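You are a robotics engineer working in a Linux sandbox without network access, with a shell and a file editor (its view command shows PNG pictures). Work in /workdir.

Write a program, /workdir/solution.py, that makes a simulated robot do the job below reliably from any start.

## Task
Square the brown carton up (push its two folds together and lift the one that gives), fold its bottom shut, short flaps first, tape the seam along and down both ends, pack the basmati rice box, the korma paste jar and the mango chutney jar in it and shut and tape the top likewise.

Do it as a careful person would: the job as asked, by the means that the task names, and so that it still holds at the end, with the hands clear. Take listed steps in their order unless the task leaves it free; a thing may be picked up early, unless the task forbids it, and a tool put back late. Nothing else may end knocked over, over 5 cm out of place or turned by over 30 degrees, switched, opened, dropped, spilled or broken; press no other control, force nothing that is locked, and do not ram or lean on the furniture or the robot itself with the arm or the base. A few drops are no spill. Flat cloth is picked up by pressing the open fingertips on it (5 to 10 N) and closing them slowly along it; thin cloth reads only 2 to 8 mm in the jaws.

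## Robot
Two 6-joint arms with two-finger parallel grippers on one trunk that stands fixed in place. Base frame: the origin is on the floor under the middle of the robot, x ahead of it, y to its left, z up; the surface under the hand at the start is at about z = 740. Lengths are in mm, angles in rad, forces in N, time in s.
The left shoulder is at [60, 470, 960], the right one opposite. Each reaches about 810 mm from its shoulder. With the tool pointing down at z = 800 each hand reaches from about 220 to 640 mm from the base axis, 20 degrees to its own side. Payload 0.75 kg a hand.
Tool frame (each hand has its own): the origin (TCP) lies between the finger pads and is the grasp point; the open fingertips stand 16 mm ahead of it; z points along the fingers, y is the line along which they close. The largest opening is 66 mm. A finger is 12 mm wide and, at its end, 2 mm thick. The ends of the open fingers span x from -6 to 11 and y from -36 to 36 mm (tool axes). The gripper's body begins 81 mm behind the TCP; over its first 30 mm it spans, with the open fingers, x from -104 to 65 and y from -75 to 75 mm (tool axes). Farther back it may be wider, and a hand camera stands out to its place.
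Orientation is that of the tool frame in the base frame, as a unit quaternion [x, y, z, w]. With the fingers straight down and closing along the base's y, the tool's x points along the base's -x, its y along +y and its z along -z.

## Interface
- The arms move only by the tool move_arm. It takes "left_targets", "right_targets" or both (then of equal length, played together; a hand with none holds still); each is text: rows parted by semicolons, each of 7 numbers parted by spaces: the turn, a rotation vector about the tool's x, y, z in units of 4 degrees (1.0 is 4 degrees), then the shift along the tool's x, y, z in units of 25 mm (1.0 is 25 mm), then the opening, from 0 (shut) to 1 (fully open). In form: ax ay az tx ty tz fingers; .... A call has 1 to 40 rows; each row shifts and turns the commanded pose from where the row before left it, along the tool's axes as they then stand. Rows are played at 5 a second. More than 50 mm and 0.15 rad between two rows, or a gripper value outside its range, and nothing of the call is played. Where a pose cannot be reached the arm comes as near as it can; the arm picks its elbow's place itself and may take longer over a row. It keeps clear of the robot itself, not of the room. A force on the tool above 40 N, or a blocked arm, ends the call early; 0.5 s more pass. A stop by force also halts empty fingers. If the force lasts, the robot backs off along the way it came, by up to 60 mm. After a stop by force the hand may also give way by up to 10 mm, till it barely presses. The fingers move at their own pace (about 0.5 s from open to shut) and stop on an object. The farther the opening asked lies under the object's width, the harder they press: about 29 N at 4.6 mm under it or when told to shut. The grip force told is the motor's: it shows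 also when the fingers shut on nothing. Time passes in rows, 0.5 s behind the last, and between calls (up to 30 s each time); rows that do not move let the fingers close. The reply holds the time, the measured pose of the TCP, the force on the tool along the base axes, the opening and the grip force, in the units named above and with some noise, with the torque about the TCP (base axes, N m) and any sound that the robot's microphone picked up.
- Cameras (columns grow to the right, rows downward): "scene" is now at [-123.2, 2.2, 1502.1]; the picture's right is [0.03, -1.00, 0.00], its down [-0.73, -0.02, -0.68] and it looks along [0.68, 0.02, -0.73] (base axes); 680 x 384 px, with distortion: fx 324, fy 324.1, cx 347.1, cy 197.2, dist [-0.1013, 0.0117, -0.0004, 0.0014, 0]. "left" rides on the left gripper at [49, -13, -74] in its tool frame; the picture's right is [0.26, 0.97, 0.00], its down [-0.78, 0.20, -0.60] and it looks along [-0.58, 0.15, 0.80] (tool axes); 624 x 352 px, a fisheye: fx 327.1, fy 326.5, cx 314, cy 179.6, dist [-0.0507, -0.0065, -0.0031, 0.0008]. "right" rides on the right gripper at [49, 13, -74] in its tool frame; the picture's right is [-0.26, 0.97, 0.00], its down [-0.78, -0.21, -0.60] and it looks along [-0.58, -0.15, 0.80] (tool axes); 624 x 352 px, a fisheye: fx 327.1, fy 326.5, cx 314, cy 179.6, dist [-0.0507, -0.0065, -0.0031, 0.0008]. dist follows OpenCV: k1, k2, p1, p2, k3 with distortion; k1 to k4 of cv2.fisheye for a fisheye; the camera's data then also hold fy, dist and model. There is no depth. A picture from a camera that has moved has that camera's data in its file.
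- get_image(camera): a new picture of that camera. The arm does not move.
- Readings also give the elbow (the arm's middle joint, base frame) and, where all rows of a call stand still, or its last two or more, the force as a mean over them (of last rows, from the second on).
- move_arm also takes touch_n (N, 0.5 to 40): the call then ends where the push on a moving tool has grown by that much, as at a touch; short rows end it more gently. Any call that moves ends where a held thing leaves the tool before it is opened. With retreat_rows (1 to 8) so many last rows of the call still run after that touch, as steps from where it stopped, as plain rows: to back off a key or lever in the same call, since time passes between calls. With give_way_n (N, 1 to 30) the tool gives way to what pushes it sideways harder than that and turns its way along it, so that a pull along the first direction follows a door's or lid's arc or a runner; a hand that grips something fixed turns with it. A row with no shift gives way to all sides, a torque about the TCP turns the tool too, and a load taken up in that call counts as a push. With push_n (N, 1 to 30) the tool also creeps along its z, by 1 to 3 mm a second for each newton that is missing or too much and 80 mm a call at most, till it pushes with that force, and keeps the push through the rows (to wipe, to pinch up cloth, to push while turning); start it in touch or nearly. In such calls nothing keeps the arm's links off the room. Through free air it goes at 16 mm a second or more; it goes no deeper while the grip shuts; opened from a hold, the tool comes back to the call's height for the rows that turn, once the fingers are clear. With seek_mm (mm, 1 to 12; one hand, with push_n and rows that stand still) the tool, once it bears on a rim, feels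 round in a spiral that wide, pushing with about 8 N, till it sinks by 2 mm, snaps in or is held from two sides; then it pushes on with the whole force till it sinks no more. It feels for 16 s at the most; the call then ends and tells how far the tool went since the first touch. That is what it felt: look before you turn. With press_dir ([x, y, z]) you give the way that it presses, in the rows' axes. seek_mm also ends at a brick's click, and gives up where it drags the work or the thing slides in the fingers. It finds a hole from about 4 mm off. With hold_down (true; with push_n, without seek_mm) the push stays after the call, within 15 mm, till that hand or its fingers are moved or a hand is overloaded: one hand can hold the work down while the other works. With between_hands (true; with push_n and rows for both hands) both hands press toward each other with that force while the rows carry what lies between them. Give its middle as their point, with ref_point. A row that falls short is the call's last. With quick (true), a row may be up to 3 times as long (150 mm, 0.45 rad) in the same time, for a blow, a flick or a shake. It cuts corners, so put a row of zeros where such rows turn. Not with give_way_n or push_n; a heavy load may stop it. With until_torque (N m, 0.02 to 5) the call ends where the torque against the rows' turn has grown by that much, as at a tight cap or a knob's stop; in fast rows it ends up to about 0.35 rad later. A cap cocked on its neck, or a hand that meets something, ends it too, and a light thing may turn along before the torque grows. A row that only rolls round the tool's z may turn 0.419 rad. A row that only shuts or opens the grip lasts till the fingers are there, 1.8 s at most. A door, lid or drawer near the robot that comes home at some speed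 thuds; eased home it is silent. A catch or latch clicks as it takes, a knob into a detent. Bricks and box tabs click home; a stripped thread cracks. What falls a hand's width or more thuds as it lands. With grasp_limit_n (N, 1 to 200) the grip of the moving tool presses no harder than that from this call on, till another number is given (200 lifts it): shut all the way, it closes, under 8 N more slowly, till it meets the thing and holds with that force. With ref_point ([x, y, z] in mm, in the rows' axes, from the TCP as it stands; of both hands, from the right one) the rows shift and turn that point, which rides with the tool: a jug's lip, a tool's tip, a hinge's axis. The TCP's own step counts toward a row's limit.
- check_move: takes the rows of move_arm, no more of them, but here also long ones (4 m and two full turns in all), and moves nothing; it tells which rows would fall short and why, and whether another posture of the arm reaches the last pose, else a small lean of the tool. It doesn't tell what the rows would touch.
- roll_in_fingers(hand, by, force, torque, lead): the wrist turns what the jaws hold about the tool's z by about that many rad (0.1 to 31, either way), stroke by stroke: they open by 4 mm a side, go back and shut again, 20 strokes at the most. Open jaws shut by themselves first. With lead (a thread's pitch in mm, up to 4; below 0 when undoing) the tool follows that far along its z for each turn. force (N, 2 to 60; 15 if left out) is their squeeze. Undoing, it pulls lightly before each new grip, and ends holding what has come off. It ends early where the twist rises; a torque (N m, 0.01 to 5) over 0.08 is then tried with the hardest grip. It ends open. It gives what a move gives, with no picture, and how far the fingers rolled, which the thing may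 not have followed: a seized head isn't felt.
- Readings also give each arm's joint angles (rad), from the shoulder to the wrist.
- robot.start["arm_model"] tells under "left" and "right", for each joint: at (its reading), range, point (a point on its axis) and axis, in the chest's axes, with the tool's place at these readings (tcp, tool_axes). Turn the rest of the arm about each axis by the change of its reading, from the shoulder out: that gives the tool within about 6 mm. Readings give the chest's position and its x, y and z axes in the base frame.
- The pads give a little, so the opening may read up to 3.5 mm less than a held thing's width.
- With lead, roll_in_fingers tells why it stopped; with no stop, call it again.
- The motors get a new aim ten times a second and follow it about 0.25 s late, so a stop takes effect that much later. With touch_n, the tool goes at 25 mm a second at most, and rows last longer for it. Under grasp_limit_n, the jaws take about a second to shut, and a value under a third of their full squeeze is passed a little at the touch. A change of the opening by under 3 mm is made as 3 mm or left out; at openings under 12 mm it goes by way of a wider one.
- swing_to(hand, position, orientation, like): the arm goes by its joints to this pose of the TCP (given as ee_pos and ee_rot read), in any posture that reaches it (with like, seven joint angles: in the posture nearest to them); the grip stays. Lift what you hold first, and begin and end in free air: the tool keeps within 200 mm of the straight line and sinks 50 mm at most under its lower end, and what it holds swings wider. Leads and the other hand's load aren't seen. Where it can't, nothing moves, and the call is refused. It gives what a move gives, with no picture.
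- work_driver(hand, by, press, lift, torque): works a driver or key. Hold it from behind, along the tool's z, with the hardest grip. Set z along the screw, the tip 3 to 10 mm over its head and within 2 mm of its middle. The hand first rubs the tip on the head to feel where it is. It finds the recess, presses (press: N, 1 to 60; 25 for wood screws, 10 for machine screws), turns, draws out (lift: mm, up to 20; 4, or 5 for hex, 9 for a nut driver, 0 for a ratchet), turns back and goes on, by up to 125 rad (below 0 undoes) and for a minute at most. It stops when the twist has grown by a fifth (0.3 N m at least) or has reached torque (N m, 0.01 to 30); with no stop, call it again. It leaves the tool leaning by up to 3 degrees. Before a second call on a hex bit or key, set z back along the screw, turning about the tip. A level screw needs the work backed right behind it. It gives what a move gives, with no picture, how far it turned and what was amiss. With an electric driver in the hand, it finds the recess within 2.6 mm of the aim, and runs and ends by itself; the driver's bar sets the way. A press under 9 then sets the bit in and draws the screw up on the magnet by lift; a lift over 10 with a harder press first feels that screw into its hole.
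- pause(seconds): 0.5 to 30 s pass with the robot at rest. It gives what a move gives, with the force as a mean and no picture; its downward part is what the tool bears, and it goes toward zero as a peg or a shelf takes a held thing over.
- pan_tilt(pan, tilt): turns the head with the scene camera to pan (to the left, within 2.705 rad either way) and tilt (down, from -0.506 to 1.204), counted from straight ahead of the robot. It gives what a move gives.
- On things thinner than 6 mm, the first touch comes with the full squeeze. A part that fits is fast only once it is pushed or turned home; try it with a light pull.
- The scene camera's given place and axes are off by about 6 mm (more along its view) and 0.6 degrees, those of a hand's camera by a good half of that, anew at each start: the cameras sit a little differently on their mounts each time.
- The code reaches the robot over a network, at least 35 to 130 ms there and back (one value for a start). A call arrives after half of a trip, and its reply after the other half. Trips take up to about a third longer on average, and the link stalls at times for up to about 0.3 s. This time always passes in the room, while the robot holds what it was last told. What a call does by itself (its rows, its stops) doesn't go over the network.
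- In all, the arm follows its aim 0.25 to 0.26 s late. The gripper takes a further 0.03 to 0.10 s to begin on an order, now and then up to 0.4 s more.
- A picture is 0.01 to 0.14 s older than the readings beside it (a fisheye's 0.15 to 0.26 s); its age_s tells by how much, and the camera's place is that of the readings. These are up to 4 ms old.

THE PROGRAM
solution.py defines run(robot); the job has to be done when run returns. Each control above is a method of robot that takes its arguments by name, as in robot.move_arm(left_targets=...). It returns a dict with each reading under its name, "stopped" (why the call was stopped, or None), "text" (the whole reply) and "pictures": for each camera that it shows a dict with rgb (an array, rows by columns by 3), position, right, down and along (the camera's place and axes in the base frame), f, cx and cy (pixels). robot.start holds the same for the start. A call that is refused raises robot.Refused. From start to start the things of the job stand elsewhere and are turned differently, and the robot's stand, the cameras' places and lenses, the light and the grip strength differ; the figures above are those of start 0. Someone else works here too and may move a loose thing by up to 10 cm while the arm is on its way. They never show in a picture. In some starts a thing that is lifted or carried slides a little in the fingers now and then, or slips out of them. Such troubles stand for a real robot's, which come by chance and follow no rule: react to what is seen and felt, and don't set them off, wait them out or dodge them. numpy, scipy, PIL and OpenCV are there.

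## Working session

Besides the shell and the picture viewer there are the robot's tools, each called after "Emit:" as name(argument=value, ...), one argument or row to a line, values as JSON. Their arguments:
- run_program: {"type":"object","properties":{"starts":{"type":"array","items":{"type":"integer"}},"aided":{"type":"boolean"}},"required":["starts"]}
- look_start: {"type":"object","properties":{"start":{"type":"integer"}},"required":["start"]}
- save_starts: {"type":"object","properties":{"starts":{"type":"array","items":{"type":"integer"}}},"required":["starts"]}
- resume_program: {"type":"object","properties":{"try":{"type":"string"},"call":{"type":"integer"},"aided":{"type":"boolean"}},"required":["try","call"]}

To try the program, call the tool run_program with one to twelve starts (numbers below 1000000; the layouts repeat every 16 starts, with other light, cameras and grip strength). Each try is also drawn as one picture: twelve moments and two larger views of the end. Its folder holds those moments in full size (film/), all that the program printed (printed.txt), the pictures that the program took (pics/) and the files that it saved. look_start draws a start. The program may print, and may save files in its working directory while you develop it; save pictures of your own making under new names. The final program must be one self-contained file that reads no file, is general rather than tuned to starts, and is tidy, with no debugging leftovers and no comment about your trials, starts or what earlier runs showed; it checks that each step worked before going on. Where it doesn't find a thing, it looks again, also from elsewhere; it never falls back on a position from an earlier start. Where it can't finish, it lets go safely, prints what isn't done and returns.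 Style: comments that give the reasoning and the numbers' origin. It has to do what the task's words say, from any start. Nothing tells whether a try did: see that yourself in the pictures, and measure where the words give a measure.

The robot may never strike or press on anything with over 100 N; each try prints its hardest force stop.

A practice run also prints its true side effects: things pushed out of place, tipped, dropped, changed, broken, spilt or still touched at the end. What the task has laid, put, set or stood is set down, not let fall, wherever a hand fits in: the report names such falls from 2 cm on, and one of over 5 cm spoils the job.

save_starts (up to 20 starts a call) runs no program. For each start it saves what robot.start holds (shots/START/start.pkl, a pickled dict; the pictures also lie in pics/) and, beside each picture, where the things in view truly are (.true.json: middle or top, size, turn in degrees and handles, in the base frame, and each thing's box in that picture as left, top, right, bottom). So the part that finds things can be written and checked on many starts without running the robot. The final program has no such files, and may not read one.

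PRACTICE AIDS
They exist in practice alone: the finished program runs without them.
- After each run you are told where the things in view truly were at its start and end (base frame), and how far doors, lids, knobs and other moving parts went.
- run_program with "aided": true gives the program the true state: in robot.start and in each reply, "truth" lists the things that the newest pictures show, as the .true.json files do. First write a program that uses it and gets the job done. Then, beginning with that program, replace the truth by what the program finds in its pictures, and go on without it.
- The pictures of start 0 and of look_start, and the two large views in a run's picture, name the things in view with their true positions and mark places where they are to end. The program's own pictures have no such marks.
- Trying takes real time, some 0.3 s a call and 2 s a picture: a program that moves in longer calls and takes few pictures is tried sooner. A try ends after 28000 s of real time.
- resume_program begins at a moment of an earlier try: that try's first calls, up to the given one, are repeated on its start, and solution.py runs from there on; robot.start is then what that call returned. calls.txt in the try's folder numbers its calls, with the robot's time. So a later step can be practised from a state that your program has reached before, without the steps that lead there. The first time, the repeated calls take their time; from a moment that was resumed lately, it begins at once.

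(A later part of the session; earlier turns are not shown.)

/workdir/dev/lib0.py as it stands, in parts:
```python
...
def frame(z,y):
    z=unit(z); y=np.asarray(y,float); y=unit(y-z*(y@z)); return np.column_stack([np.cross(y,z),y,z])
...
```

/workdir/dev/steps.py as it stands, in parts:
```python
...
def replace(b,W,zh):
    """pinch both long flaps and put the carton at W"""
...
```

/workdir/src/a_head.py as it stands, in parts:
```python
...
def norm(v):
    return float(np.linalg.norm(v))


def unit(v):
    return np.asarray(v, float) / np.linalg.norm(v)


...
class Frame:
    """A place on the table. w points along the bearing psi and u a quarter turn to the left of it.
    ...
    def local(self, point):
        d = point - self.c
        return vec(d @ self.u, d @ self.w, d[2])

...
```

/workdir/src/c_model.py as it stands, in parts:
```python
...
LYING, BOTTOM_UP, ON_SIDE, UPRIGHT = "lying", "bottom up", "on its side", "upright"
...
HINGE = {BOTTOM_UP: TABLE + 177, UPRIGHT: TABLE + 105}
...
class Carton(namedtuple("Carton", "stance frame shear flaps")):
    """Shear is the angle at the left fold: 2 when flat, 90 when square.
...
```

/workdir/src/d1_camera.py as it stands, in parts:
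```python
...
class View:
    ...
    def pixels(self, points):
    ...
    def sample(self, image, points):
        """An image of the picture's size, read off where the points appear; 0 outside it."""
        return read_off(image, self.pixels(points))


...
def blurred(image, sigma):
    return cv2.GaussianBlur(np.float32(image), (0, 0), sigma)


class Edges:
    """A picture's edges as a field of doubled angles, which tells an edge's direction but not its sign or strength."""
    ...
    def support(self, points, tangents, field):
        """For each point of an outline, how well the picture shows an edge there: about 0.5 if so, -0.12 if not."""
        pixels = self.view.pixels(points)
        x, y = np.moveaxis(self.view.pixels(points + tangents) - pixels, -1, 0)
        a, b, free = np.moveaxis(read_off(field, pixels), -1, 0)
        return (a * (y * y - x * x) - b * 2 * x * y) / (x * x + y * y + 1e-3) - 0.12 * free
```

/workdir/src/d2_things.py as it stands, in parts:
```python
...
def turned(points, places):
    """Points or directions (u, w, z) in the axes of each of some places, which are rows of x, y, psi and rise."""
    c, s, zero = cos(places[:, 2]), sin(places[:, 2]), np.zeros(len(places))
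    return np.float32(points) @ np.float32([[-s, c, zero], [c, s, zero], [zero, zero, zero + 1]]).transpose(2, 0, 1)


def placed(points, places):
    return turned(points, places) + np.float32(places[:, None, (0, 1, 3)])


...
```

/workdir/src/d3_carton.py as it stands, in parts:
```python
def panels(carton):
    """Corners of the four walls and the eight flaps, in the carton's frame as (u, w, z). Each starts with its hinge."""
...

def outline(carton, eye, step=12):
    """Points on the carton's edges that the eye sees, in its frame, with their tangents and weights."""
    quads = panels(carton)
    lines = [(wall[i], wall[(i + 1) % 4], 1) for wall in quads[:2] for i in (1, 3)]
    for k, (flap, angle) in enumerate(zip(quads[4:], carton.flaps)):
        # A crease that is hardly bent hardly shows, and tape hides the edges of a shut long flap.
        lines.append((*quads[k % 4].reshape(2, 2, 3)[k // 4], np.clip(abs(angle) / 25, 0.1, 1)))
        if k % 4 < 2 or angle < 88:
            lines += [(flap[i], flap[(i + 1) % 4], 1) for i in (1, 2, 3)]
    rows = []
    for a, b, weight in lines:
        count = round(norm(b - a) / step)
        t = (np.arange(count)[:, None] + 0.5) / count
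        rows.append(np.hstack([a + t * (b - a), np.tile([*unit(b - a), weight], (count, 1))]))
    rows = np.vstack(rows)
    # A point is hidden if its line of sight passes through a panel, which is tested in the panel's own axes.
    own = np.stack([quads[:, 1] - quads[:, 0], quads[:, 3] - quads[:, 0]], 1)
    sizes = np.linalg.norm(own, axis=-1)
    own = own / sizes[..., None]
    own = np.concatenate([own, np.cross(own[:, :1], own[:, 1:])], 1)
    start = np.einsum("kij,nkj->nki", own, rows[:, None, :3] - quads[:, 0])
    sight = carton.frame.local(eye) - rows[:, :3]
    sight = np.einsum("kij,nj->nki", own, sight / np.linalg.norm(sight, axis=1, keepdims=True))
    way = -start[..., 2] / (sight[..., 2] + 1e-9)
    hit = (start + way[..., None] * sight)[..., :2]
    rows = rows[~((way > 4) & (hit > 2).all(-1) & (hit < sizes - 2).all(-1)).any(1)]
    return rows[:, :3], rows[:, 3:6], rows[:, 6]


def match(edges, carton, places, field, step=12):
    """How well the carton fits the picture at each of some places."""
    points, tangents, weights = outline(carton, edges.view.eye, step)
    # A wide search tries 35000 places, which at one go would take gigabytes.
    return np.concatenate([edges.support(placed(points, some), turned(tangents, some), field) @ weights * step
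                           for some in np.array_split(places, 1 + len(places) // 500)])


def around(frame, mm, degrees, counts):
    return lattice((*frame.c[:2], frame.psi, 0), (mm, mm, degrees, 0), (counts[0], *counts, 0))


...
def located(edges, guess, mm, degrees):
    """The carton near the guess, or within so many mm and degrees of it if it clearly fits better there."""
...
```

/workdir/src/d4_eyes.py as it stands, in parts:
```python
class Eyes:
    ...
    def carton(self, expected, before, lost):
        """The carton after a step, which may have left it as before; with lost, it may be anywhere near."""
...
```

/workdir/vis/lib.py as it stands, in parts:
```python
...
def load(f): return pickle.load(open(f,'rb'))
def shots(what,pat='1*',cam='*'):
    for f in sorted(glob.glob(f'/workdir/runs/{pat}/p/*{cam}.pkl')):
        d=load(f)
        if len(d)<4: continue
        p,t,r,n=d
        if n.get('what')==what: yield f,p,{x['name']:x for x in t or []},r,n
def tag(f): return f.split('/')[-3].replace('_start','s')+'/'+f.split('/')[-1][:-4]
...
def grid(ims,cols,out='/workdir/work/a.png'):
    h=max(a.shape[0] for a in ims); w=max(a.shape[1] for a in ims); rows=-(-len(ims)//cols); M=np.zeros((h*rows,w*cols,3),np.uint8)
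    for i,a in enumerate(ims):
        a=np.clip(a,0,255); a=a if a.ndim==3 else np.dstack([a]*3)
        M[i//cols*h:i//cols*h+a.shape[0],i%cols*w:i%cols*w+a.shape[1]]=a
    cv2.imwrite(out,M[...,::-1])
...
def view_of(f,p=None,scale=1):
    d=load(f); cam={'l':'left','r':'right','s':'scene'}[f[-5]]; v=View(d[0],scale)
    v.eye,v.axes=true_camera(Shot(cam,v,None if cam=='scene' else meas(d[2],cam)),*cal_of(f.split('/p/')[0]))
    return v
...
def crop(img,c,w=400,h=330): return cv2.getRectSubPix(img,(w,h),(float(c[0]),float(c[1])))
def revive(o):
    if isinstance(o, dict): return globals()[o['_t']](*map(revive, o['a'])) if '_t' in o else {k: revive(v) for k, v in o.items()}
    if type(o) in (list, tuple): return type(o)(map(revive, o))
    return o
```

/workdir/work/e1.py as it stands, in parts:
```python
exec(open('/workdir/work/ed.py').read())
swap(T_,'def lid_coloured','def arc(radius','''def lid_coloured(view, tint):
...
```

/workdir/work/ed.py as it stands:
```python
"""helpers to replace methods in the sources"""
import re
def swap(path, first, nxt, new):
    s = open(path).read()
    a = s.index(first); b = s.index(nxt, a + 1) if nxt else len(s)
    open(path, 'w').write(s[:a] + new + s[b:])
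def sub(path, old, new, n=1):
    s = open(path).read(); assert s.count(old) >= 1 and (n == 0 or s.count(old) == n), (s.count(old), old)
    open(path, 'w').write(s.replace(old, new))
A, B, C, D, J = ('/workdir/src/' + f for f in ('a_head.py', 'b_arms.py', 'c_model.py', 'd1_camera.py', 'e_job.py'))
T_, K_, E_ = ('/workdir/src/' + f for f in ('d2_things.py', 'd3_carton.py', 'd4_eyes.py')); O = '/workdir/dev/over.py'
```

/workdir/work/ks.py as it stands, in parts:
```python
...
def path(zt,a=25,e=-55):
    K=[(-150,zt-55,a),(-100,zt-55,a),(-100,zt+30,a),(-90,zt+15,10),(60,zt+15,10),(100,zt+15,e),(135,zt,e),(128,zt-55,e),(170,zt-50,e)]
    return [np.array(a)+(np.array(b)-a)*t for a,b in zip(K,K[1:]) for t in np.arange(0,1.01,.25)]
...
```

```bash
cd /workdir && grep " carton [0-9]\|^== " runs/155_start76/log.txt | sed 's/\[ \+/[/g; s/  \+/ /g' | tail -19 | cut -c1-200;  W=200 ./sl 76 7 7 155 | tail -12
```

```text
== 7 fold_short_bottom @133 t=243 real 264
 [163] carton 1.3s: bottom up [363.9 -50.6] psi 56.0 sh 85 flaps [16 100 0 0 0 0 0 0] | err [1. 3.4] 1.0 true sh 87 [102 102 0 -1 0 0 1 0] tilt 0
== 8 fold_short_bottom @162 t=344 real 360
 [174] carton 0.7s: bottom up [361.2 -46.6] psi 52.2 sh 90 flaps [16 100 0 0 0 0 0 0] | err [-0.8 3.7] 0.5 true sh 87 [100 101 0 -1 0 0 1 1] tilt 0
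== 9 fold_short_bottom @173 t=403 real 404
 [185] carton 0.7s: bottom up [360.5 -42.2] psi 49.3 sh 90 flaps [16 100 0 0 0 0 0 0] | err [-1.4 3.9] 0.2 true sh 87 [100 100 0 -1 0 0 1 1] tilt 0
== 10 fold_short_bottom @184 t=462 real 447
 [195] carton 0.6s: bottom up [358.6 -46.2] psi 59.5 sh 90 flaps [16 100 0 0 0 0 0 0] | err [-0. 2.3] 0.5 true sh 87 [98 98 0 -1 0 0 1 0] tilt 0
 [206] carton 0.6s: bottom up [353.9 -41.2] psi 56.5 sh 90 flaps [16 100 0 0 0 0 0 0] | err [-0.1 3.6] 0.4 true sh 87 [100 100 0 -1 0 0 1 1] tilt 0
== 11 fold_short_bottom @205 t=544 real 503
 [217] carton 0.6s: bottom up [352. -34.8] psi 54.3 sh 90 flaps [16 100 0 0 0 0 0 0] | err [-1.6 4.2] 0.4 true sh 87 [98 98 0 -1 0 0 1 1] tilt 0
== 12 fold_short_bottom @216 t=602 real 547
 [228] carton 0.6s: bottom up [352.5 -32.9] psi 51.8 sh 90 flaps [16 100 0 0 0 0 0 0] | err [-1.9 3.4] 0.7 true sh 87 [97 98 0 -1 0 0 1 1] tilt 0
== 13 fold_short_bottom @227 t=661 real 596
 [239] carton 0.7s: bottom up [355. -32.2] psi 48.5 sh 90 flaps [20 100 0 0 0 0 0 0] | err [-1.5 4.1] -0.5 true sh 87 [99 100 0 -1 0 0 1 1] tilt 0
== 14 fold_short_bottom @238 t=720 real 644
 [249] carton 0.7s: bottom up [358.5 -46.9] psi 59.8 sh 90 flaps [20 100 0 0 0 0 0 0] | err [0.3 2.5] 0.8 true sh 87 [99 99 0 -1 0 0 1 0] tilt 0
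 [260] carton 0.7s: bottom up [353.1 -41.2] psi 56.8 sh 90 flaps [16 100 0 0 0 0 0 0] | err [-0.6 3.3] -0.1 true sh 87 [99 100 0 -1 0 0 1 1] tilt 0
== 15 fold_short_bottom @259 t=801 real 710
 [153] l [190 141 1029] e[1 -1 -8] F[4 -10 3] | (362,-54) 57 lw=92 rbf=74
 [154] l [228 40 990] e[-1 0 -2] F[0 -1 4] | (362,-54) 57 lw=92 rbf=74
 [155] l [302 -12 961] e[-11 -1 -6] F[-7 10 2] | (366,-62) 58 ftf=3 lbf=53 lw=87 rbf=75
 [156] l [313 -21 924] e[-3 -2 0] F[0 -2 8] | r [409 -81 905] e[-4 3 -16] F[14 14 2] | (366,-61) 58 ftf=3 lbf=99 lw=88 rbf=112
 [157] l [297 12 888] e[29 2 5] F[20 -23 9] | r [421 -81 873] e[-42 38 -9] F[-18 0 2] | (360,-44) 57 t1 btf=6 ftf=-2 lbf=149 lw=88 rbf=154
 [159] l [308 -10 933] e[1 3 -23] F[4 -7 -3] | r [420 -92 935] e[-3 -2 -21] F[-2 -3 -5] | (363,-54) 55 lbf=102 lw=87 rbf=102
 [160] l [258 84 1025] e[1 -1 -12] F[6 -11 2] | r [348 -168 1026] e[2 2 -11] F[10 7 4] | (363,-54) 55 lbf=102 lw=87 rbf=102
 [161] l [302 470 1056] e[46 384 19] F[7 -1 2] | 
 [162] r [302 -469 1057] e[-44 -299 20] F[7 0 2] | 
-- @162
 carton score 885.53
 [163] carton 1.3s: bottom up [363.9 -50.6] psi 56.0 sh 85 flaps [16 100 0 0 0 0 0 0] | err [1. 3.4] 1.0 true sh 87 [102 102 0 -1 0 0 1 0] tilt 0
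```

```bash
cd /workdir && cat work/pk.py vis/lib.py; python3 - <<'E'
import pickle,cv2,numpy as np
ims=[]
for f in ('155_start76/p/163s','155_start76/p/195s'):
    p=pickle.load(open(f'/workdir/runs/{f}.pkl','rb'))[0]
    ims.append(cv2.resize(p['rgb'][130:290,270:430],None,fx=4,fy=4,interpolation=cv2.INTER_CUBIC))
cv2.imwrite('/workdir/work/a.png',np.hstack(ims)[...,::-1])
E
```

```text
# pk.py out scale cols files... : montage of pickled pictures
import sys,pickle,numpy as np,cv2
out,sc,cols=sys.argv[1],float(sys.argv[2]),int(sys.argv[3]); ims=[]
for f in sys.argv[4:]:
    crop=None
    if ':' in f: f,c=f.split(':'); crop=list(map(int,c.split(',')))
    a=pickle.load(open(f,'rb'))[0]['rgb']
    if crop: a=a[crop[1]:crop[3],crop[0]:crop[2]]
    a=cv2.resize(np.ascontiguousarray(a),None,fx=sc,fy=sc,interpolation=cv2.INTER_CUBIC); cv2.putText(a,f.replace('runs/','')[-24:],(2,12),0,.4,(255,255,0),1); ims.append(a)
h=max(a.shape[0] for a in ims); w=max(a.shape[1] for a in ims); rows=-(-len(ims)//cols)
M=np.zeros((h*rows,w*cols,3),np.uint8)
for i,a in enumerate(ims): M[i//cols*h:i//cols*h+a.shape[0],i%cols*w:i%cols*w+a.shape[1]]=a
cv2.imwrite(out,M[...,::-1])
import glob,pickle,sys,os,time
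for f in sorted(glob.glob('/workdir/src/[a-d]*.py')): exec(compile(open(f).read(),f,'exec'))
np.set_printoptions(precision=1,suppress=True,linewidth=200)
def load(f): return pickle.load(open(f,'rb'))
def shots(what,pat='1*',cam='*'):
    for f in sorted(glob.glob(f'/workdir/runs/{pat}/p/*{cam}.pkl')):
        d=load(f)
        if len(d)<4: continue
        p,t,r,n=d
        if n.get('what')==what: yield f,p,{x['name']:x for x in t or []},r,n
def tag(f): return f.split('/')[-3].replace('_start','s')+'/'+f.split('/')[-1][:-4]
def meas(r,h): return Pose(vec(*r[h+'_ee_pos']),Rotation.from_quat(r[h+'_ee_rot']).as_matrix())
def grid(ims,cols,out='/workdir/work/a.png'):
    h=max(a.shape[0] for a in ims); w=max(a.shape[1] for a in ims); rows=-(-len(ims)//cols); M=np.zeros((h*rows,w*cols,3),np.uint8)
    for i,a in enumerate(ims):
        a=np.clip(a,0,255); a=a if a.ndim==3 else np.dstack([a]*3)
        M[i//cols*h:i//cols*h+a.shape[0],i%cols*w:i%cols*w+a.shape[1]]=a
    cv2.imwrite(out,M[...,::-1])
def label(a,t):
    a=np.ascontiguousarray(np.clip(a,0,255).astype(np.uint8)); cv2.putText(a,t,(2,11),0,.4,(0,255,255),1); return a
def first_truth(run,name):
    for f in sorted(glob.glob(f'{run}/p/*.pkl')):
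        for x in load(f)[1] or []:
            if x['name']==name: return x
from functools import lru_cache
@lru_cache(None)
def cal_of(run):
    S=sorted(glob.glob(f'{run}/state/*.pkl'),key=lambda s:-int(os.path.basename(s)[:-4]))
    s=load(S[0]) if S else {}
    if 'cal' in s: return s['cal']
    return {h:np.zeros(6) for h in HANDS},{**{h:np.zeros(6) for h in HANDS},'scene':np.r_[0,0,0,np.degrees(Rotation.from_matrix(s.get('mend',np.eye(3))).as_rotvec())]}
def view_of(f,p=None,scale=1):
    d=load(f); cam={'l':'left','r':'right','s':'scene'}[f[-5]]; v=View(d[0],scale)
    v.eye,v.axes=true_camera(Shot(cam,v,None if cam=='scene' else meas(d[2],cam)),*cal_of(f.split('/p/')[0]))
    return v
def true_hand(f,h): return bent(h,meas(load(f)[2],h),cal_of(f.split('/p/')[0])[0][h])
def draw(v,c,img=None,col=(0,255,0),k=3):
    P,T,W=outline(c,v.eye,6); f=c.frame; px=v.pixels(f.c+P[:,:1]*f.u+P[:,1:2]*f.w+P[:,2:]*Z)
    if img is None: img=cv2.resize(np.uint8(v.rgb),None,fx=k,fy=k,interpolation=cv2.INTER_CUBIC)
    for x,y in np.int32((px+.5)*k): cv2.circle(img,(x,y),1,col,-1)
    return img,px.mean(0)*k
def crop(img,c,w=400,h=330): return cv2.getRectSubPix(img,(w,h),(float(c[0]),float(c[1])))
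def revive(o):
    if isinstance(o, dict): return globals()[o['_t']](*map(revive, o['a'])) if '_t' in o else {k: revive(v) for k, v in o.items()}
    if type(o) in (list, tuple): return type(o)(map(revive, o))
    return o
```

View /workdir/work/a.png

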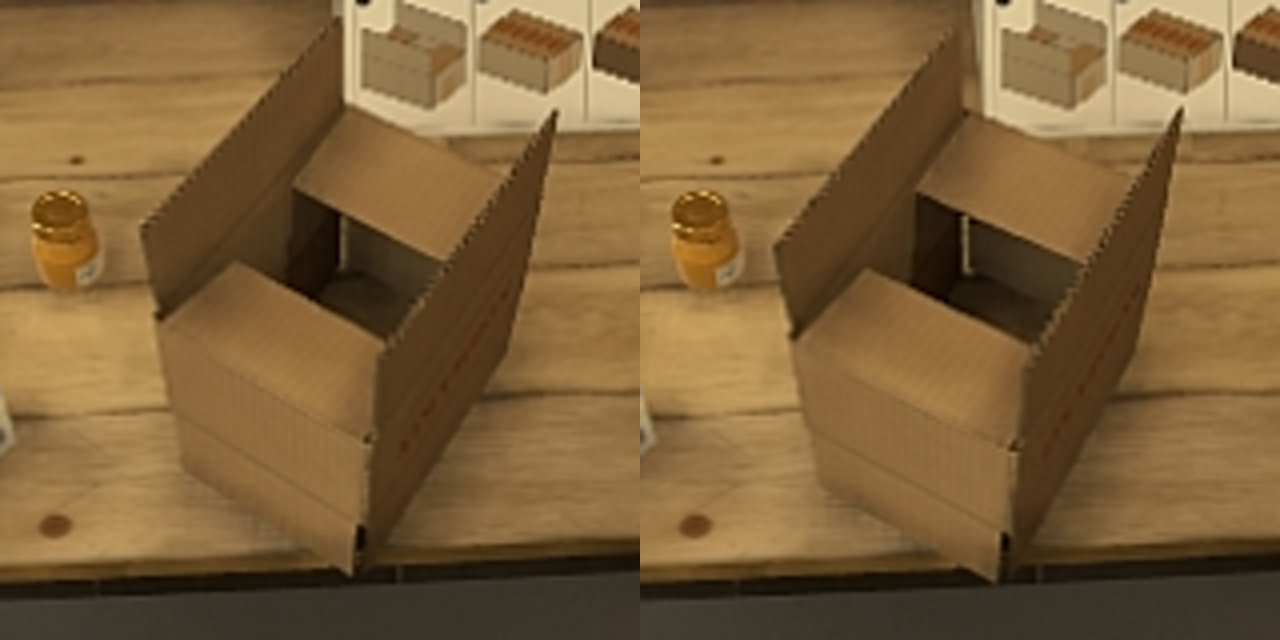

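```bash
cd /workdir && cat src/d1_camera.py | sed -n 1,81p; cat src/c_model.py; ls vis work | tr '\n' ' '
```

```text
# ------------------------------------------------------------------------------------------------
# Pictures
# ------------------------------------------------------------------------------------------------

class View:
    """A picture with its camera's geometry."""

    def __init__(self, picture, scale=1):
        self.rgb = cv2.resize(np.float32(picture["rgb"]), None, fx=scale, fy=scale, interpolation=cv2.INTER_AREA)
        self.eye = vec(*picture["position"])
        a, _, b = np.linalg.svd(np.column_stack([picture["right"], picture["down"], picture["along"]]))
        self.axes = a @ b
        self.focal = scale * vec(picture["f"], picture["fy"])
        self.middle = scale * (vec(picture["cx"], picture["cy"]) + 0.5) - 0.5
        self.dist, self.fisheye = vec(*picture["dist"]), picture["model"] == "fisheye"

    def pixels(self, points):
        x, y, z = np.moveaxis((points - self.eye) @ self.axes, -1, 0)
        k = self.dist
        if self.fisheye:
            r = np.hypot(x, y) + 1e-9
            t = np.arctan2(r, z)
            scale = t * np.polyval([*k[::-1], 1], t * t) / r
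            return np.stack([x * scale, y * scale], -1) * self.focal + self.middle
        x, y = x / z, y / z
        r2 = x * x + y * y
        scale = 1 + r2 * (k[0] + r2 * (k[1] + r2 * k[4]))
        return np.stack([x * scale + 2 * k[2] * x * y + k[3] * (r2 + 2 * x * x),
                         y * scale + k[2] * (r2 + 2 * y * y) + 2 * k[3] * x * y], -1) * self.focal + self.middle

    def rays(self, pixels):
        matrix = np.vstack([np.column_stack([np.diag(self.focal), self.middle]), Z])
        undistort = cv2.fisheye.undistortPoints if self.fisheye else cv2.undistortPoints
        flat = undistort(np.asarray(pixels, float).reshape(-1, 1, 2), matrix, self.dist).reshape(np.shape(pixels))
        return np.concatenate([flat, np.ones_like(flat[..., :1])], -1) @ self.axes.T

    def onto(self, points, origin, normal):
        """The points, moved along their lines of sight into a plane."""
        rays = points - self.eye
        return self.eye + rays * ((origin - self.eye) @ normal / (rays @ normal))[..., None]

    def sample(self, image, points):
        """An image of the picture's size, read off where the points appear; 0 outside it."""
        return read_off(image, self.pixels(points))


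def read_off(image, pixels):
    flat = np.float32(pixels).reshape(-1, 2)
    rows = np.pad(flat, ((0, -len(flat) % 1024), (0, 0))).reshape(-1, 1024, 2)
    values = cv2.remap(np.float32(image), rows, None, cv2.INTER_LINEAR).reshape(-1, *image.shape[2:])
    return values[:len(flat)].reshape(*pixels.shape[:-1], *image.shape[2:])


def blurred(image, sigma):
    return cv2.GaussianBlur(np.float32(image), (0, 0), sigma)


class Edges:
    """A picture's edges as a field of doubled angles, which tells an edge's direction but not its sign or strength."""

    def __init__(self, view):
        self.view = view
        red, green, blue = np.moveaxis(np.log(blurred(view.rgb, 0.7) + 10), -1, 0)
        # Card differs from pine more in hue than in brightness, so hue counts more.
        channels = np.dstack([(red + green + blue) / 3, 2 * (red - green), 1.5 * (green - blue)])
        dx, dy = (cv2.Sobel(channels, cv2.CV_32F, *order, scale=1 / 8) for order in ((1, 0), (0, 1)))
        field = np.dstack([(dx * dx - dy * dy).sum(-1), (2 * dx * dy).sum(-1)])
        field /= (dx * dx + dy * dy).sum(-1, keepdims=True) + 0.025 ** 2
        # The robot is dark and grey, and what it hides neither speaks for a fit nor against it.
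        robot = ndimage.binary_opening((red - blue < 0.4) & (red < np.percentile(red, 80) - 0.6), np.ones((3, 3)))
        free = np.float32(~ndimage.binary_dilation(robot, iterations=2))[..., None]
        field = (field - blurred(field, 8)) * free
        self.fine, self.coarse = (np.dstack([blurred(field, sigma) * gain, free]) for sigma, gain in ((0.6, 1), (2, 1.8)))

    def support(self, points, tangents, field):
        """For each point of an outline, how well the picture shows an edge there: about 0.5 if so, -0.12 if not."""
        pixels = self.view.pixels(points)
        x, y = np.moveaxis(self.view.pixels(points + tangents) - pixels, -1, 0)
        a, b, free = np.moveaxis(read_off(field, pixels), -1, 0)
        return (a * (y * y - x * x) - b * 2 * x * y) / (x * x + y * y + 1e-3) - 0.12 * free

# ------------------------------------------------------------------------------------------------
# The things of the job, as measured
# ------------------------------------------------------------------------------------------------

HALF_LONG, HALF_SHORT, CARD = 110, 75, 3.5     # half the carton's inside, and the card's thickness
HALF_WALL, FLAP = 51, 76
SHORT_DROP = 4                                 # the short flaps hinge one card's thickness under the long ones
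LYING, BOTTOM_UP, ON_SIDE, UPRIGHT = "lying", "bottom up", "on its side", "upright"
# Height of the upper long flaps' hinges: on its open top flaps, and on its shut bottom.
HINGE = {BOTTOM_UP: TABLE + 177, UPRIGHT: TABLE + 105}
SHUT = {BOTTOM_UP: (90,) * 4 + (0,) * 4, UPRIGHT: (90,) * 8}


class Carton(namedtuple("Carton", "stance frame shear flaps")):
    """Shear is the angle at the left fold: 2 when flat, 90 when square.

    Flaps are the bottom's left, right, front and back, then the top's: 0 in line with the wall,
    90 shut. The frame is at the middle of the lowest wall when lying, else at the carton's middle.
    """


Good = namedtuple("Good", "p yaw")
RICE, KORMA, MANGO = "rice box", "korma jar", "mango jar"
GOODS = (RICE, KORMA, MANGO)
RICE_HALF, JAR_RADIUS, LID_RADIUS = (52.5, 23), 27, 22
GOOD_TOP, LYING_HALF = TABLE + 66, 33          # all three are equally high


def discs(name, middle, yaw):
    """Middles of the jar-sized discs that cover a thing: the rice box counts as three in a row."""
    return [middle + along * heading(yaw) for along in ((-32, 0, 32) if name == RICE else (0,))]


# The tape gun lies on its side; in its frame, w runs from the handle toward the roller.
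HANDLE_U, HANDLE_W, HANDLE_HALF, HANDLE_TOP = -17, (-156, -30), 11, TABLE + 44
ROLL = (10, 38)                                # (u, w) of the roll's axle
# The right hand holds the handle with its fingers leaned toward the roller, which is then here in the tool's axes.
GUN_LEAN = 45
ROLLER, ROLLER_AXLE, ROLLER_RADIUS = turn(Y, -GUN_LEAN) @ vec(186, 35, 12), turn(Y, -GUN_LEAN) @ Z, 13
SAG = 4                                        # the gun's nose droops by this angle, so it is gripped as much the other way
TWIST = 7                                      # pressed on a wall, the gun twists in the jaws by this angle
TAPE_DOWN = 52                                 # the roller's way down each end; the tape reaches some 15 mm farther
vis: cal0.py cal1.py cal2.py cal3.py cal4.py cal5.py cal6.py cal7.py cal8.py cal9.py edge1.py ev.py far.py ff.py hd.py hd2.py lib.py park.py r1.py r2.py r3.py r4.py rice.py rice2.py rol10.py rol11.py rol9.py seam.py t1.py t2.py t3.py t4.py t5.py t6.py t7.py t8.py t9.py ta1.py tint.py tp1.py tp2.py tp3.py tp4.py up1.py  work: a.png b.png ba_128_start47.pkl ba_128_start53.pkl ba_128_start54.pkl cal_128_start47.pkl cal_128_start53.pkl cal_128_start54.pkl cm.py crop.py dry.py dry2.py dry3.py dry4.py dry5.py e1.py ed.py gunturn.py k1.py ks.py lay.py lay2.py m.png m2.png m3.png mont.py of.py once.py pk.py pp.py rice.pkl rin.py roll.pkl rs.py sf.py sheet.py sn.py sn2.py sn3.py sq.py sq2.py t.py tip.py tip2.py tip3.py tip4.py tip5.py u.py x_crease.py 
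```

```bash
cd /workdir && cat vis/ev.py vis/ff.py; python3 - <<'E'
import sys; sys.path.insert(0,'/workdir/vis')
from lib import *
from collections import Counter
c=Counter()
for f,p,t,r,n in shots('carton',pat='1[3-5]*',cam='s'):
    if os.path.exists(f[:-5]+'.true'):
        a=revive(n['args']); c[(a[0].stance,tuple(np.round(np.array(a[0].flaps)/30).astype(int).tolist()) if a[0].flaps!=a[1].flaps else 'same')]+=1
print(c)
E
```

```text
exec(open('/workdir/vis/lib.py').read())
pat=sys.argv[1]; rows=[]; bad=[]; t0=time.time()
for f,p,T,r,n in shots('carton',pat,'s'):
    tf=f[:-5]+'.true'
    if not os.path.exists(tf): continue
    st,c,psi,sh,fl,tilt,z=load(tf); g=n['guess']
    if st!=g[0] or tilt>3: continue
    v=view_of(f,p); e=Edges(v); guess=Carton(g[0],Frame(g[1],g[2]),g[3],tuple(g[4]))
    far=not guess.frame.near(Frame(c,psi),40,12)
    shears={LYING:(2,2) if g[3]<5 else (2,55),BOTTOM_UP:(20,60) if g[3]<70 else (80,100)}.get(st,(90,90))
    sc,o=search(e,guess,*((190,32) if far else (45,12)),shears)
    d=(*(o.frame.c-c)[:2],wrap(o.frame.psi-psi),o.shear-sh); rows.append((f,st,sc,d,far,sh))
    bad.append((f,v,o))
pickle.dump(rows,open('/tmp/rows.pkl','wb')); print(len(rows),'pictures',(time.time()-t0)/len(rows),'s each')
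runs=sorted({r[0].split('/p/')[0] for r in rows}); ims=[]; R=[]
for run in runs:
    rr=[(i,r) for i,r in enumerate(rows) if r[0].startswith(run+'/')]; D=np.array([r[3] for _,r in rr]); m=np.median(D,0); print(run[-11:],len(rr),'median',m,end=' | ')
    for i,r in rr:
        e=np.array(r[3])-m*(1,1,0,0); R.append((r[1],r[2],*e))
        if norm(e[:2])>7 or abs(e[2])>2.5 or abs(e[3])>4:
            print(f'{tag(r[0])[-4:]} {r[1][:3]}{r[5]:.0f} sc{r[2]:.0f} {e}',end='; '); ims.append(label(crop(*draw(*bad[i][1:])),tag(r[0])))
    print()
for st in (LYING,BOTTOM_UP,ON_SIDE,UPRIGHT):
    A=np.array([r[1:] for r in R if r[0]==st])
    if len(A): print(st,len(A),'score',np.percentile(A[:,0],(0,5,50)),'bias',np.median(A[:,1:],0),'mad',np.median(abs(A[:,1:]),0))
if ims: grid(ims[:12],4)
exec(open('/workdir/vis/lib.py').read())
import collections
R=[]
for f,p,t,r,n in shots('carton','13[0-9]*','s'):
    tf=f[:-5]+'.true'
    if not os.path.exists(tf): continue
    st,c,psi,sh,fl,tilt,z=load(tf)
    if st not in HINGE: continue
    up=range(4) if st==BOTTOM_UP else range(4,8)
    exp,bef,lost=revive(n['args'])
    if not lost and hash(f)%6: continue
    v=view_of(f); e=Edges(v); t0=time.time()
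    g=bef._replace(frame=Frame(c,psi),shear=sh) if bef.stance==st else exp._replace(frame=Frame(c,psi),shear=sh)
    s,k=located(e,g,0,0)
    ranges={i:(-12 if st==BOTTOM_UP else -52,108 if i%4<2 else 92) for i in reversed(up)}
    out=[]
    for it in range(2):
        k=fit_flaps(e,k,ranges); s,k=refined(e,k,(k.shear-10,k.shear+10))
    print(tag(f),'L' if lost else ' ',np.round([g.flaps[i] for i in up]).astype(int),'->',np.round([k.flaps[i] for i in up]).astype(int),'true',np.round([fl[i] for i in up]).astype(int),f'sh {k.shear:.0f}/{sh:.0f} d {norm(k.frame.c-c):.0f} {wrap(k.frame.psi-psi):.0f} s {s:.0f} {time.time()-t0:.1f}s', 'BAD'*int(max(abs(k.flaps[i]-fl[i]) for i in up)>14))
Counter({('lying', 'same'): 721, ('bottom up', 'same'): 227, ('upright', 'same'): 178, ('bottom up', (3, 3, 0, 0, 0, 0, 0, 0)): 100, ('bottom up', (3, 3, 3, 3, 0, 0, 0, 0)): 49, ('bottom up', (3, 3, 2, 2, 0, 0, 0, 0)): 48, ('upright', (3, 3, 3, 3, -1, -1, 0, 0)): 42, ('upright', (3, 3, 3, 3, -1, -1, -1, -1)): 42, ('upright', (3, 3, 3, 3, 3, 3, 3, 3)): 24, ('upright', (3, 3, 3, 3, 3, 3, 2, 2)): 11, ('bottom up', (1, 1, 0, 0, 0, 0, 0, 0)): 1})
```

```bash
cd /workdir && cat > vis/fm.py <<'E'
exec(open('/workdir/vis/lib.py').read())
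R=[]
for f,p,t,r,n in shots('carton',sys.argv[1],'s'):
    tf=f[:-5]+'.true'
    if not os.path.exists(tf): continue
    st,c,psi,sh,fl,tilt,z=load(tf)
    if st not in HINGE or tilt>3: continue
    exp,bef,lost=revive(n['args'])
    if exp.stance!=st or bef.stance!=st: continue
    ranges={k:(int(min(pair))-16,min(int(max(pair))+16,108 if k%4<2 else 92)) for k,pair in enumerate(zip(exp.flaps,bef.flaps)) if np.ptp(pair)>15}
    if not ranges:
        # pretend that the next step failed
        if hash(f)%3: continue
        if st==BOTTOM_UP and max(fl[:4])<20: ranges={0:(-16,102),1:(-16,102)}
        elif st==BOTTOM_UP and max(fl[2:4])<20: ranges={2:(-16,64),3:(-16,64)}
        elif st==UPRIGHT and max(fl[4:])<-10: ranges={4:(-50,106),5:(-50,106),6:(-56,66),7:(-56,66)}
        else: continue
    v=view_of(f); e=Edges(v)
    red,green,blue=np.moveaxis(np.log(blurred(v.rgb,0.7)+10),-1,0)
    ch=np.dstack([(red+green+blue)/3,2*(red-green),1.5*(green-blue)])
    dx,dy=(cv2.Sobel(ch,cv2.CV_32F,*o,scale=1/8) for o in ((1,0),(0,1))); en=(dx*dx+dy*dy).sum(-1); busy=en/(en+0.025**2)
    fl=tuple(fl[i] if i in ranges else bef.flaps[i] for i in range(8))
    s,k=located(e,Carton(st,Frame(c,psi),sh,fl),0,0); place=around(k.frame,0,0,(0,0))
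    for i,(a,b) in ranges.items():
        A=np.arange(a,b+1,4); S=[];B=[]
        for ang in A:
            o=k._replace(flaps=(*k.flaps[:i],ang,*k.flaps[i+1:])); S.append(match(e,o,place,e.fine,8)[0])
            q=panels(o)[4+i]; s_,t_=np.mgrid[.1:.9:17j,.2:.8:7j].reshape(2,-1,1)
            B.append(v.sample(busy,placed(q[0]+s_*(q[1]-q[0])+t_*(q[3]-q[0]),place)).mean())
        R.append((tag(f),i,fl[i],exp.flaps[i],A,np.array(S),np.array(B),fl,sh))
pickle.dump(R,open(f'/tmp/fm{sys.argv[2]}.pkl','wb')); print(len(R))
E
(python3 vis/fm.py '13*' a & python3 vis/fm.py '1[45]*' b; wait)
cat > vis/fm2.py <<'E'
import pickle,numpy as np,collections
R=pickle.load(open('/tmp/fma.pkl','rb'))+pickle.load(open('/tmp/fmb.pkl','rb'))
TH={0:55,1:55,2:25,3:25,6:22,7:22}
for W in (0,60,120):
    M=collections.defaultdict(list)
    for tg,i,t,ex,A,S,B,fl,sh in R:
        if i not in TH or abs(t-TH[i])<10: continue
        ok=(A>=TH[i])==(t>=TH[i])
        if ok.all() or not ok.any(): continue
        T=S-W*B; M[(i,'folded' if t>TH[i] else 'open')].append((T[ok].max()-T[~ok].max(),tg))
    print('W',W)
    for k in sorted(M):
        m=sorted(M[k]); print('  ',k,len(m),'med %.0f'%m[len(m)//2][0],' '.join(f'{a:.0f}:{b}' for a,b in m[:4]))
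E
python3 vis/fm2.py
```

```text
303
524
W 0
   (0, 'folded') 81 med 19 -38:154s95/184s -25:155s103/200s -19:150s43/169s -15:154s96/198s
   (0, 'open') 16 med 72 21:131s43/226s 23:131s53/248s 29:131s53/291s 50:148s77/142s
   (1, 'folded') 74 med 59 21:154s82/208s 27:149s43/208s 28:154s95/184s 29:130s50/193s
   (1, 'open') 16 med 113 55:134s43/210s 74:149s77/146s 91:131s43/226s 107:148s73/210s
   (2, 'folded') 45 med 141 81:130s53/218s 85:149s77/185s 91:153s82/187s 97:153s85/205s
   (2, 'open') 10 med 194 36:131s53/238s 38:131s53/227s 86:131s43/194s 151:148s77/182s
   (3, 'folded') 45 med 169 58:131s52/160s 69:136s57/219s 85:136s63/212s 95:153s82/187s
   (3, 'open') 10 med 158 121:131s43/194s 129:133s43/206s 136:149s43/186s 137:149s64/212s
   (6, 'folded') 10 med 210 169:136s64/419s 179:148s80/426s 180:130s46/384s 198:131s48/414s
   (6, 'open') 45 med 30 -75:148s79/393s -21:136s68/323s -6:136s68/373s -2:131s47/314s
   (7, 'folded') 10 med 143 113:136s58/440s 114:131s48/414s 115:140s58/440s 125:148s80/426s
   (7, 'open') 45 med 244 176:136s44/371s 181:130s40/399s 200:148s79/466s 200:130s45/319s
W 60
   (0, 'folded') 81 med 20 -36:154s95/184s -23:155s103/200s -17:150s43/169s -14:154s96/198s
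   (0, 'open') 16 med 74 19:131s43/226s 22:131s53/248s 27:131s53/291s 49:148s77/142s
   (1, 'folded') 74 med 88 43:150s74/147s 44:155s99/166s 55:148s74/207s 55:154s95/184s
   (1, 'open') 16 med 122 54:134s43/210s 68:149s77/146s 92:133s43/184s 95:134s43/184s
   (2, 'folded') 45 med 192 121:149s77/185s 129:130s53/218s 136:131s55/195s 140:153s82/187s
   (2, 'open') 10 med 211 14:131s53/227s 25:131s53/238s 61:131s43/194s 136:148s77/182s
   (3, 'folded') 45 med 193 81:131s52/160s 92:136s57/219s 113:136s63/212s 123:153s82/187s
   (3, 'open') 10 med 176 136:131s43/194s 156:133s43/206s 157:149s43/186s 162:149s64/212s
   (6, 'folded') 10 med 219 182:136s64/419s 189:148s80/426s 197:130s46/384s 208:131s48/414s
   (6, 'open') 45 med 74 -29:148s79/393s 23:136s68/323s 33:131s47/314s 37:136s68/373s
   (7, 'folded') 10 med 192 152:131s48/414s 163:136s58/440s 165:148s74/426s 165:140s58/440s
   (7, 'open') 45 med 272 201:136s44/371s 207:130s40/399s 229:131s55/383s 232:130s45/319s
W 120
   (0, 'folded') 81 med 22 -35:154s95/184s -22:155s103/200s -15:150s43/169s -14:154s96/198s
   (0, 'open') 16 med 80 17:131s43/226s 21:131s53/248s 26:131s53/291s 49:148s77/142s
   (1, 'folded') 74 med 114 46:150s74/147s 51:155s99/166s 64:148s74/207s 67:154s93/145s
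   (1, 'open') 16 med 121 53:134s43/210s 70:149s77/146s 75:133s43/184s 78:134s43/184s
   (2, 'folded') 45 med 218 158:149s77/185s 174:130s41/217s 174:131s55/195s 177:130s53/218s
   (2, 'open') 10 med 228 -1:131s53/227s 16:131s53/238s 35:131s43/194s 121:148s77/182s
   (3, 'folded') 45 med 214 105:131s52/160s 116:136s57/219s 142:136s63/212s 152:153s82/187s
   (3, 'open') 10 med 195 151:131s43/194s 178:133s43/206s 179:149s43/186s 186:131s53/227s
   (6, 'folded') 10 med 229 196:136s64/419s 200:148s80/426s 215:130s46/384s 218:131s48/414s
   (6, 'open') 45 med 121 18:148s79/393s 68:136s68/323s 68:131s47/314s 79:131s52/328s
   (7, 'folded') 10 med 226 190:131s48/414s 204:148s74/426s 213:136s58/440s 214:140s58/440s
   (7, 'open') 45 med 299 226:136s44/371s 233:130s40/399s 255:130s54/457s 256:131s55/383s
```

```bash
cd /workdir && cat > vis/fm3.py <<'E'
exec(open('/workdir/vis/lib.py').read())
ims=[]
for nm in ('155_start76/p/163s','154_start95/p/184s'):
    f=f'/workdir/runs/{nm}.pkl'; st,c,psi,sh,fl,tilt,z=load(f[:-5]+'.true')
    v=view_of(f); e=Edges(v); s,k=located(e,Carton(st,Frame(c,psi),sh,fl),0,0); place=around(k.frame,0,0,(0,0))
    print([f'{a}:{match(e,k._replace(flaps=(a,*k.flaps[1:])),place,e.fine,8)[0]:.0f}' for a in range(-16,112,8)])
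    for a in (16,fl[0]):
        o=k._replace(flaps=(a,*k.flaps[1:])); P,T,W=outline(o,v.eye,8); sup=e.support(placed(P,place),turned(T,place),e.fine)[0]*W
        img=cv2.resize(np.uint8(v.rgb),None,fx=4,fy=4,interpolation=cv2.INTER_CUBIC); px=v.pixels(placed(P,place)[0])
        for (x,y),s_ in zip(np.int32((px+.5)*4),sup): cv2.circle(img,(x,y),2,(0,255,0) if s_>.4 else (0,160,255) if s_>.1 else (255,0,0),-1)
        ims.append(crop(img,px.mean(0)*4-(0,60),520,440))
grid(ims,2)
E
python3 vis/fm3.py
```

```text
['-16:832', '-8:839', '0:875', '8:953', '16:960', '24:876', '32:841', '40:830', '48:830', '56:837', '64:829', '72:826', '80:836', '88:845', '96:929', '104:969']
['-16:817', '-8:808', '0:858', '8:948', '16:912', '24:829', '32:812', '40:818', '48:819', '56:829', '64:825', '72:803', '80:816', '88:817', '96:909', '104:941']
```

View /workdir/work/a.png

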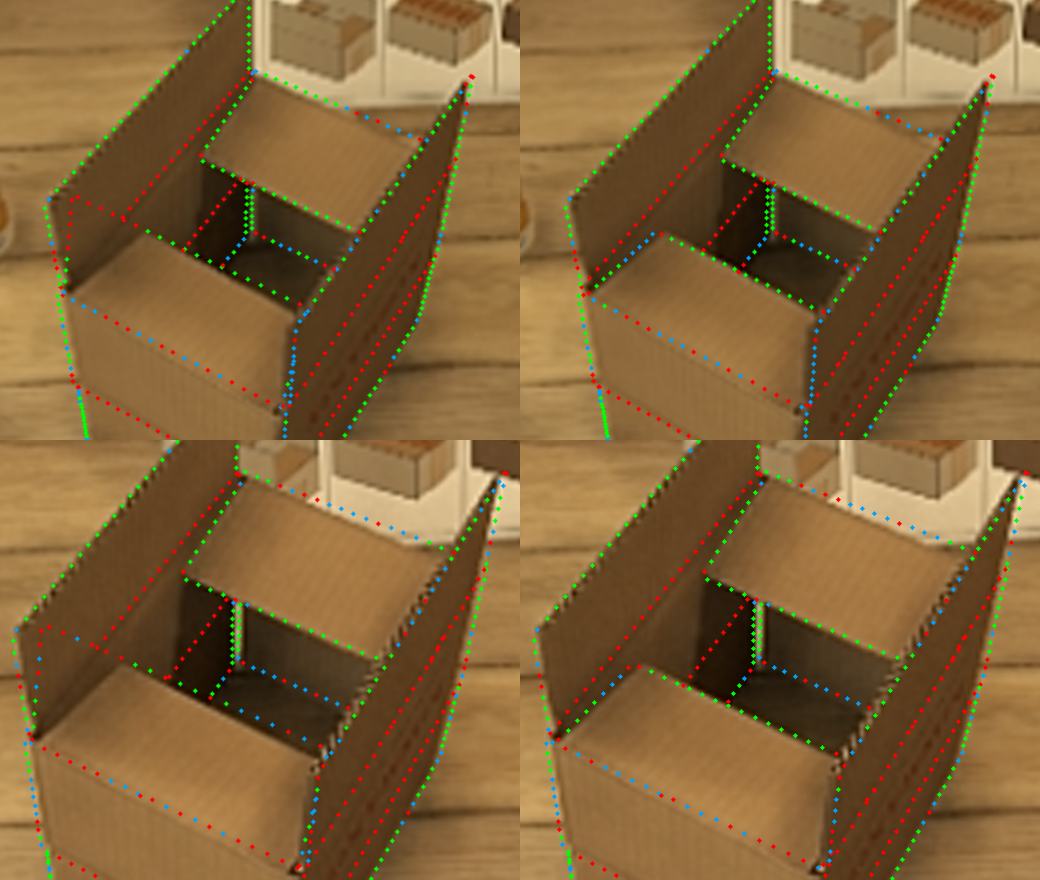

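```bash
cd /workdir && python3 - <<'E'
exec(open('/workdir/work/ed.py').read())
swap(K_,'def outline(carton, eye, step=12):','def match(edges','''def in_sight(carton, eye, points):
    """Which points in the carton's frame the eye sees: their line of sight passes through no panel, in its own axes."""
    quads = panels(carton)
    own = np.stack([quads[:, 1] - quads[:, 0], quads[:, 3] - quads[:, 0]], 1)
    sizes = np.linalg.norm(own, axis=-1)
    own = own / sizes[..., None]
    own = np.concatenate([own, np.cross(own[:, :1], own[:, 1:])], 1)
    start = np.einsum("kij,nkj->nki", own, points[:, None] - quads[:, 0])
    sight = carton.frame.local(eye) - points
    sight = np.einsum("kij,nj->nki", own, sight / np.linalg.norm(sight, axis=1, keepdims=True))
    way = -start[..., 2] / (sight[..., 2] + 1e-9)
    hit = (start + way[..., None] * sight)[..., :2]
    return ~((way > 4) & (hit > 2).all(-1) & (hit < sizes - 2).all(-1)).any(1)


def outline(carton, eye, step=12):
    """Points on the carton's edges that the eye sees, in its frame, with their tangents and weights."""
    quads = panels(carton)
    lines = [(wall[i], wall[(i + 1) % 4], 1) for wall in quads[:2] for i in (1, 3)]
    for k, (flap, angle) in enumerate(zip(quads[4:], carton.flaps)):
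        # A crease that is hardly bent hardly shows, and tape hides the edges of a shut long flap.
        lines.append((*quads[k % 4].reshape(2, 2, 3)[k // 4], np.clip(abs(angle) / 25, 0.1, 1)))
        if k % 4 < 2 or angle < 88:
            lines += [(flap[i], flap[(i + 1) % 4], 1) for i in (1, 2, 3)]
    rows = []
    for a, b, weight in lines:
        count = round(norm(b - a) / step)
        t = (np.arange(count)[:, None] + 0.5) / count
        rows.append(np.hstack([a + t * (b - a), np.tile([*unit(b - a), weight], (count, 1))]))
    rows = np.vstack(rows)
    rows = rows[in_sight(carton, eye, rows[:, :3])]
    return rows[:, :3], rows[:, 3:6], rows[:, 6]


''')
s=open('/workdir/vis/fm.py').read()
s=s.replace("B.append(v.sample(busy,placed(q[0]+s_*(q[1]-q[0])+t_*(q[3]-q[0]),place)).mean())",
"P=q[0]+s_*(q[1]-q[0])+t_*(q[3]-q[0]); g=v.sample(ch[...,0],placed(P,place))[0][in_sight(o,v.eye,P)]; B.append([np.clip(abs(g-np.median(g)),lo,hi).sum()/len(P)/(hi-lo)-len(g)*lo/len(P)/(hi-lo) if len(g) else 0 for lo,hi in ((0,.3),(.05,.2),(.1,.3))])")
s=s.replace("np.mgrid[.1:.9:17j,.2:.8:7j]","np.mgrid[.04:.96:24j,.08:.92:12j]").replace("if hash(f)%3: continue","if int(f[-8:-5])%2: continue")
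open('/workdir/vis/fm.py','w').write(s)
s=open('/workdir/vis/fm2.py').read()
s=s.replace("for W in (0,60,120):","for W in eval(__import__('sys').argv[1]):").replace("W*B","B@W").replace("m[:4]","m[:3]")
open('/workdir/vis/fm2.py','w').write(s)
E
(python3 vis/fm.py '13*' a & python3 vis/fm.py '1[45]*' b; wait); python3 vis/fm2.py '[(300,0,0),(0,300,0),(0,0,300)]'
```

```text
339
538
W (300, 0, 0)
   (0, 'folded') 81 med 48 -12:154s95/184s 1:155s103/200s 10:150s76/164s
   (0, 'open') 16 med 136 13:131s43/226s 17:131s53/248s 23:131s53/291s
   (1, 'folded') 74 med 111 53:155s101/220s 55:154s76/183s 56:136s58/143s
   (1, 'open') 16 med 178 109:134s43/210s 138:133s43/184s 144:134s43/184s
   (2, 'folded') 45 med 215 144:130s53/218s 153:149s77/185s 155:131s55/195s
   (2, 'open') 17 med 260 123:131s53/216s 127:131s53/238s 131:131s43/194s
   (3, 'folded') 45 med 222 95:131s52/160s 104:136s57/219s 111:136s63/212s
   (3, 'open') 17 med 262 160:131s43/194s 179:133s43/206s 219:149s43/186s
   (6, 'folded') 10 med 253 212:130s54/480s 228:130s46/384s 231:136s64/419s
   (6, 'open') 54 med 91 16:136s68/300s 22:131s47/344s 24:131s52/350s
   (7, 'folded') 10 med 215 173:140s58/440s 175:136s58/440s 177:148s80/426s
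   (7, 'open') 54 med 382 311:130s54/457s 327:131s47/314s 337:148s79/466s
W (0, 300, 0)
   (0, 'folded') 81 med 47 -12:154s95/184s 1:155s103/200s 10:150s76/164s
   (0, 'open') 16 med 138 11:131s43/226s 14:131s53/248s 19:131s53/291s
   (1, 'folded') 74 med 118 50:136s58/143s 56:155s101/220s 66:131s52/151s
   (1, 'open') 16 med 200 116:134s43/210s 151:133s43/184s 155:131s43/184s
   (2, 'folded') 45 med 218 143:130s53/218s 158:131s55/195s 164:130s41/217s
   (2, 'open') 17 med 271 133:131s53/216s 140:131s43/194s 144:131s53/238s
   (3, 'folded') 45 med 239 121:136s63/212s 123:136s57/219s 124:131s52/160s
   (3, 'open') 17 med 281 157:131s43/194s 184:133s43/206s 235:148s77/162s
   (6, 'folded') 10 med 268 222:130s54/480s 235:130s46/384s 251:136s64/419s
   (6, 'open') 54 med 91 14:136s68/300s 21:131s52/350s 25:131s47/344s
   (7, 'folded') 10 med 218 172:140s58/440s 172:148s80/426s 174:136s58/440s
   (7, 'open') 54 med 416 318:130s54/457s 342:131s47/314s 357:131s47/344s
W (0, 0, 300)
   (0, 'folded') 81 med 46 -12:154s95/184s 2:155s103/200s 9:150s76/164s
   (0, 'open') 16 med 143 12:131s43/226s 16:131s53/248s 22:131s53/291s
   (1, 'folded') 74 med 100 47:154s82/208s 50:135s43/214s 51:136s58/143s
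   (1, 'open') 16 med 192 105:134s43/210s 155:133s43/184s 158:131s43/184s
   (2, 'folded') 45 med 189 115:149s77/185s 124:130s53/218s 127:131s55/195s
   (2, 'open') 17 med 282 143:131s53/216s 145:131s53/324s 149:131s53/238s
   (3, 'folded') 45 med 212 92:136s63/212s 92:136s57/219s 104:131s52/160s
   (3, 'open') 17 med 269 160:133s43/206s 171:131s43/194s 220:149s43/186s
   (6, 'folded') 10 med 228 204:136s64/419s 204:130s46/384s 215:130s54/480s
   (6, 'open') 54 med 71 6:136s68/300s 12:131s52/350s 12:131s47/344s
   (7, 'folded') 10 med 185 145:140s58/440s 147:136s58/440s 154:131s48/414s
   (7, 'open') 54 med 366 314:131s47/314s 322:130s54/457s 323:136s68/300s
```

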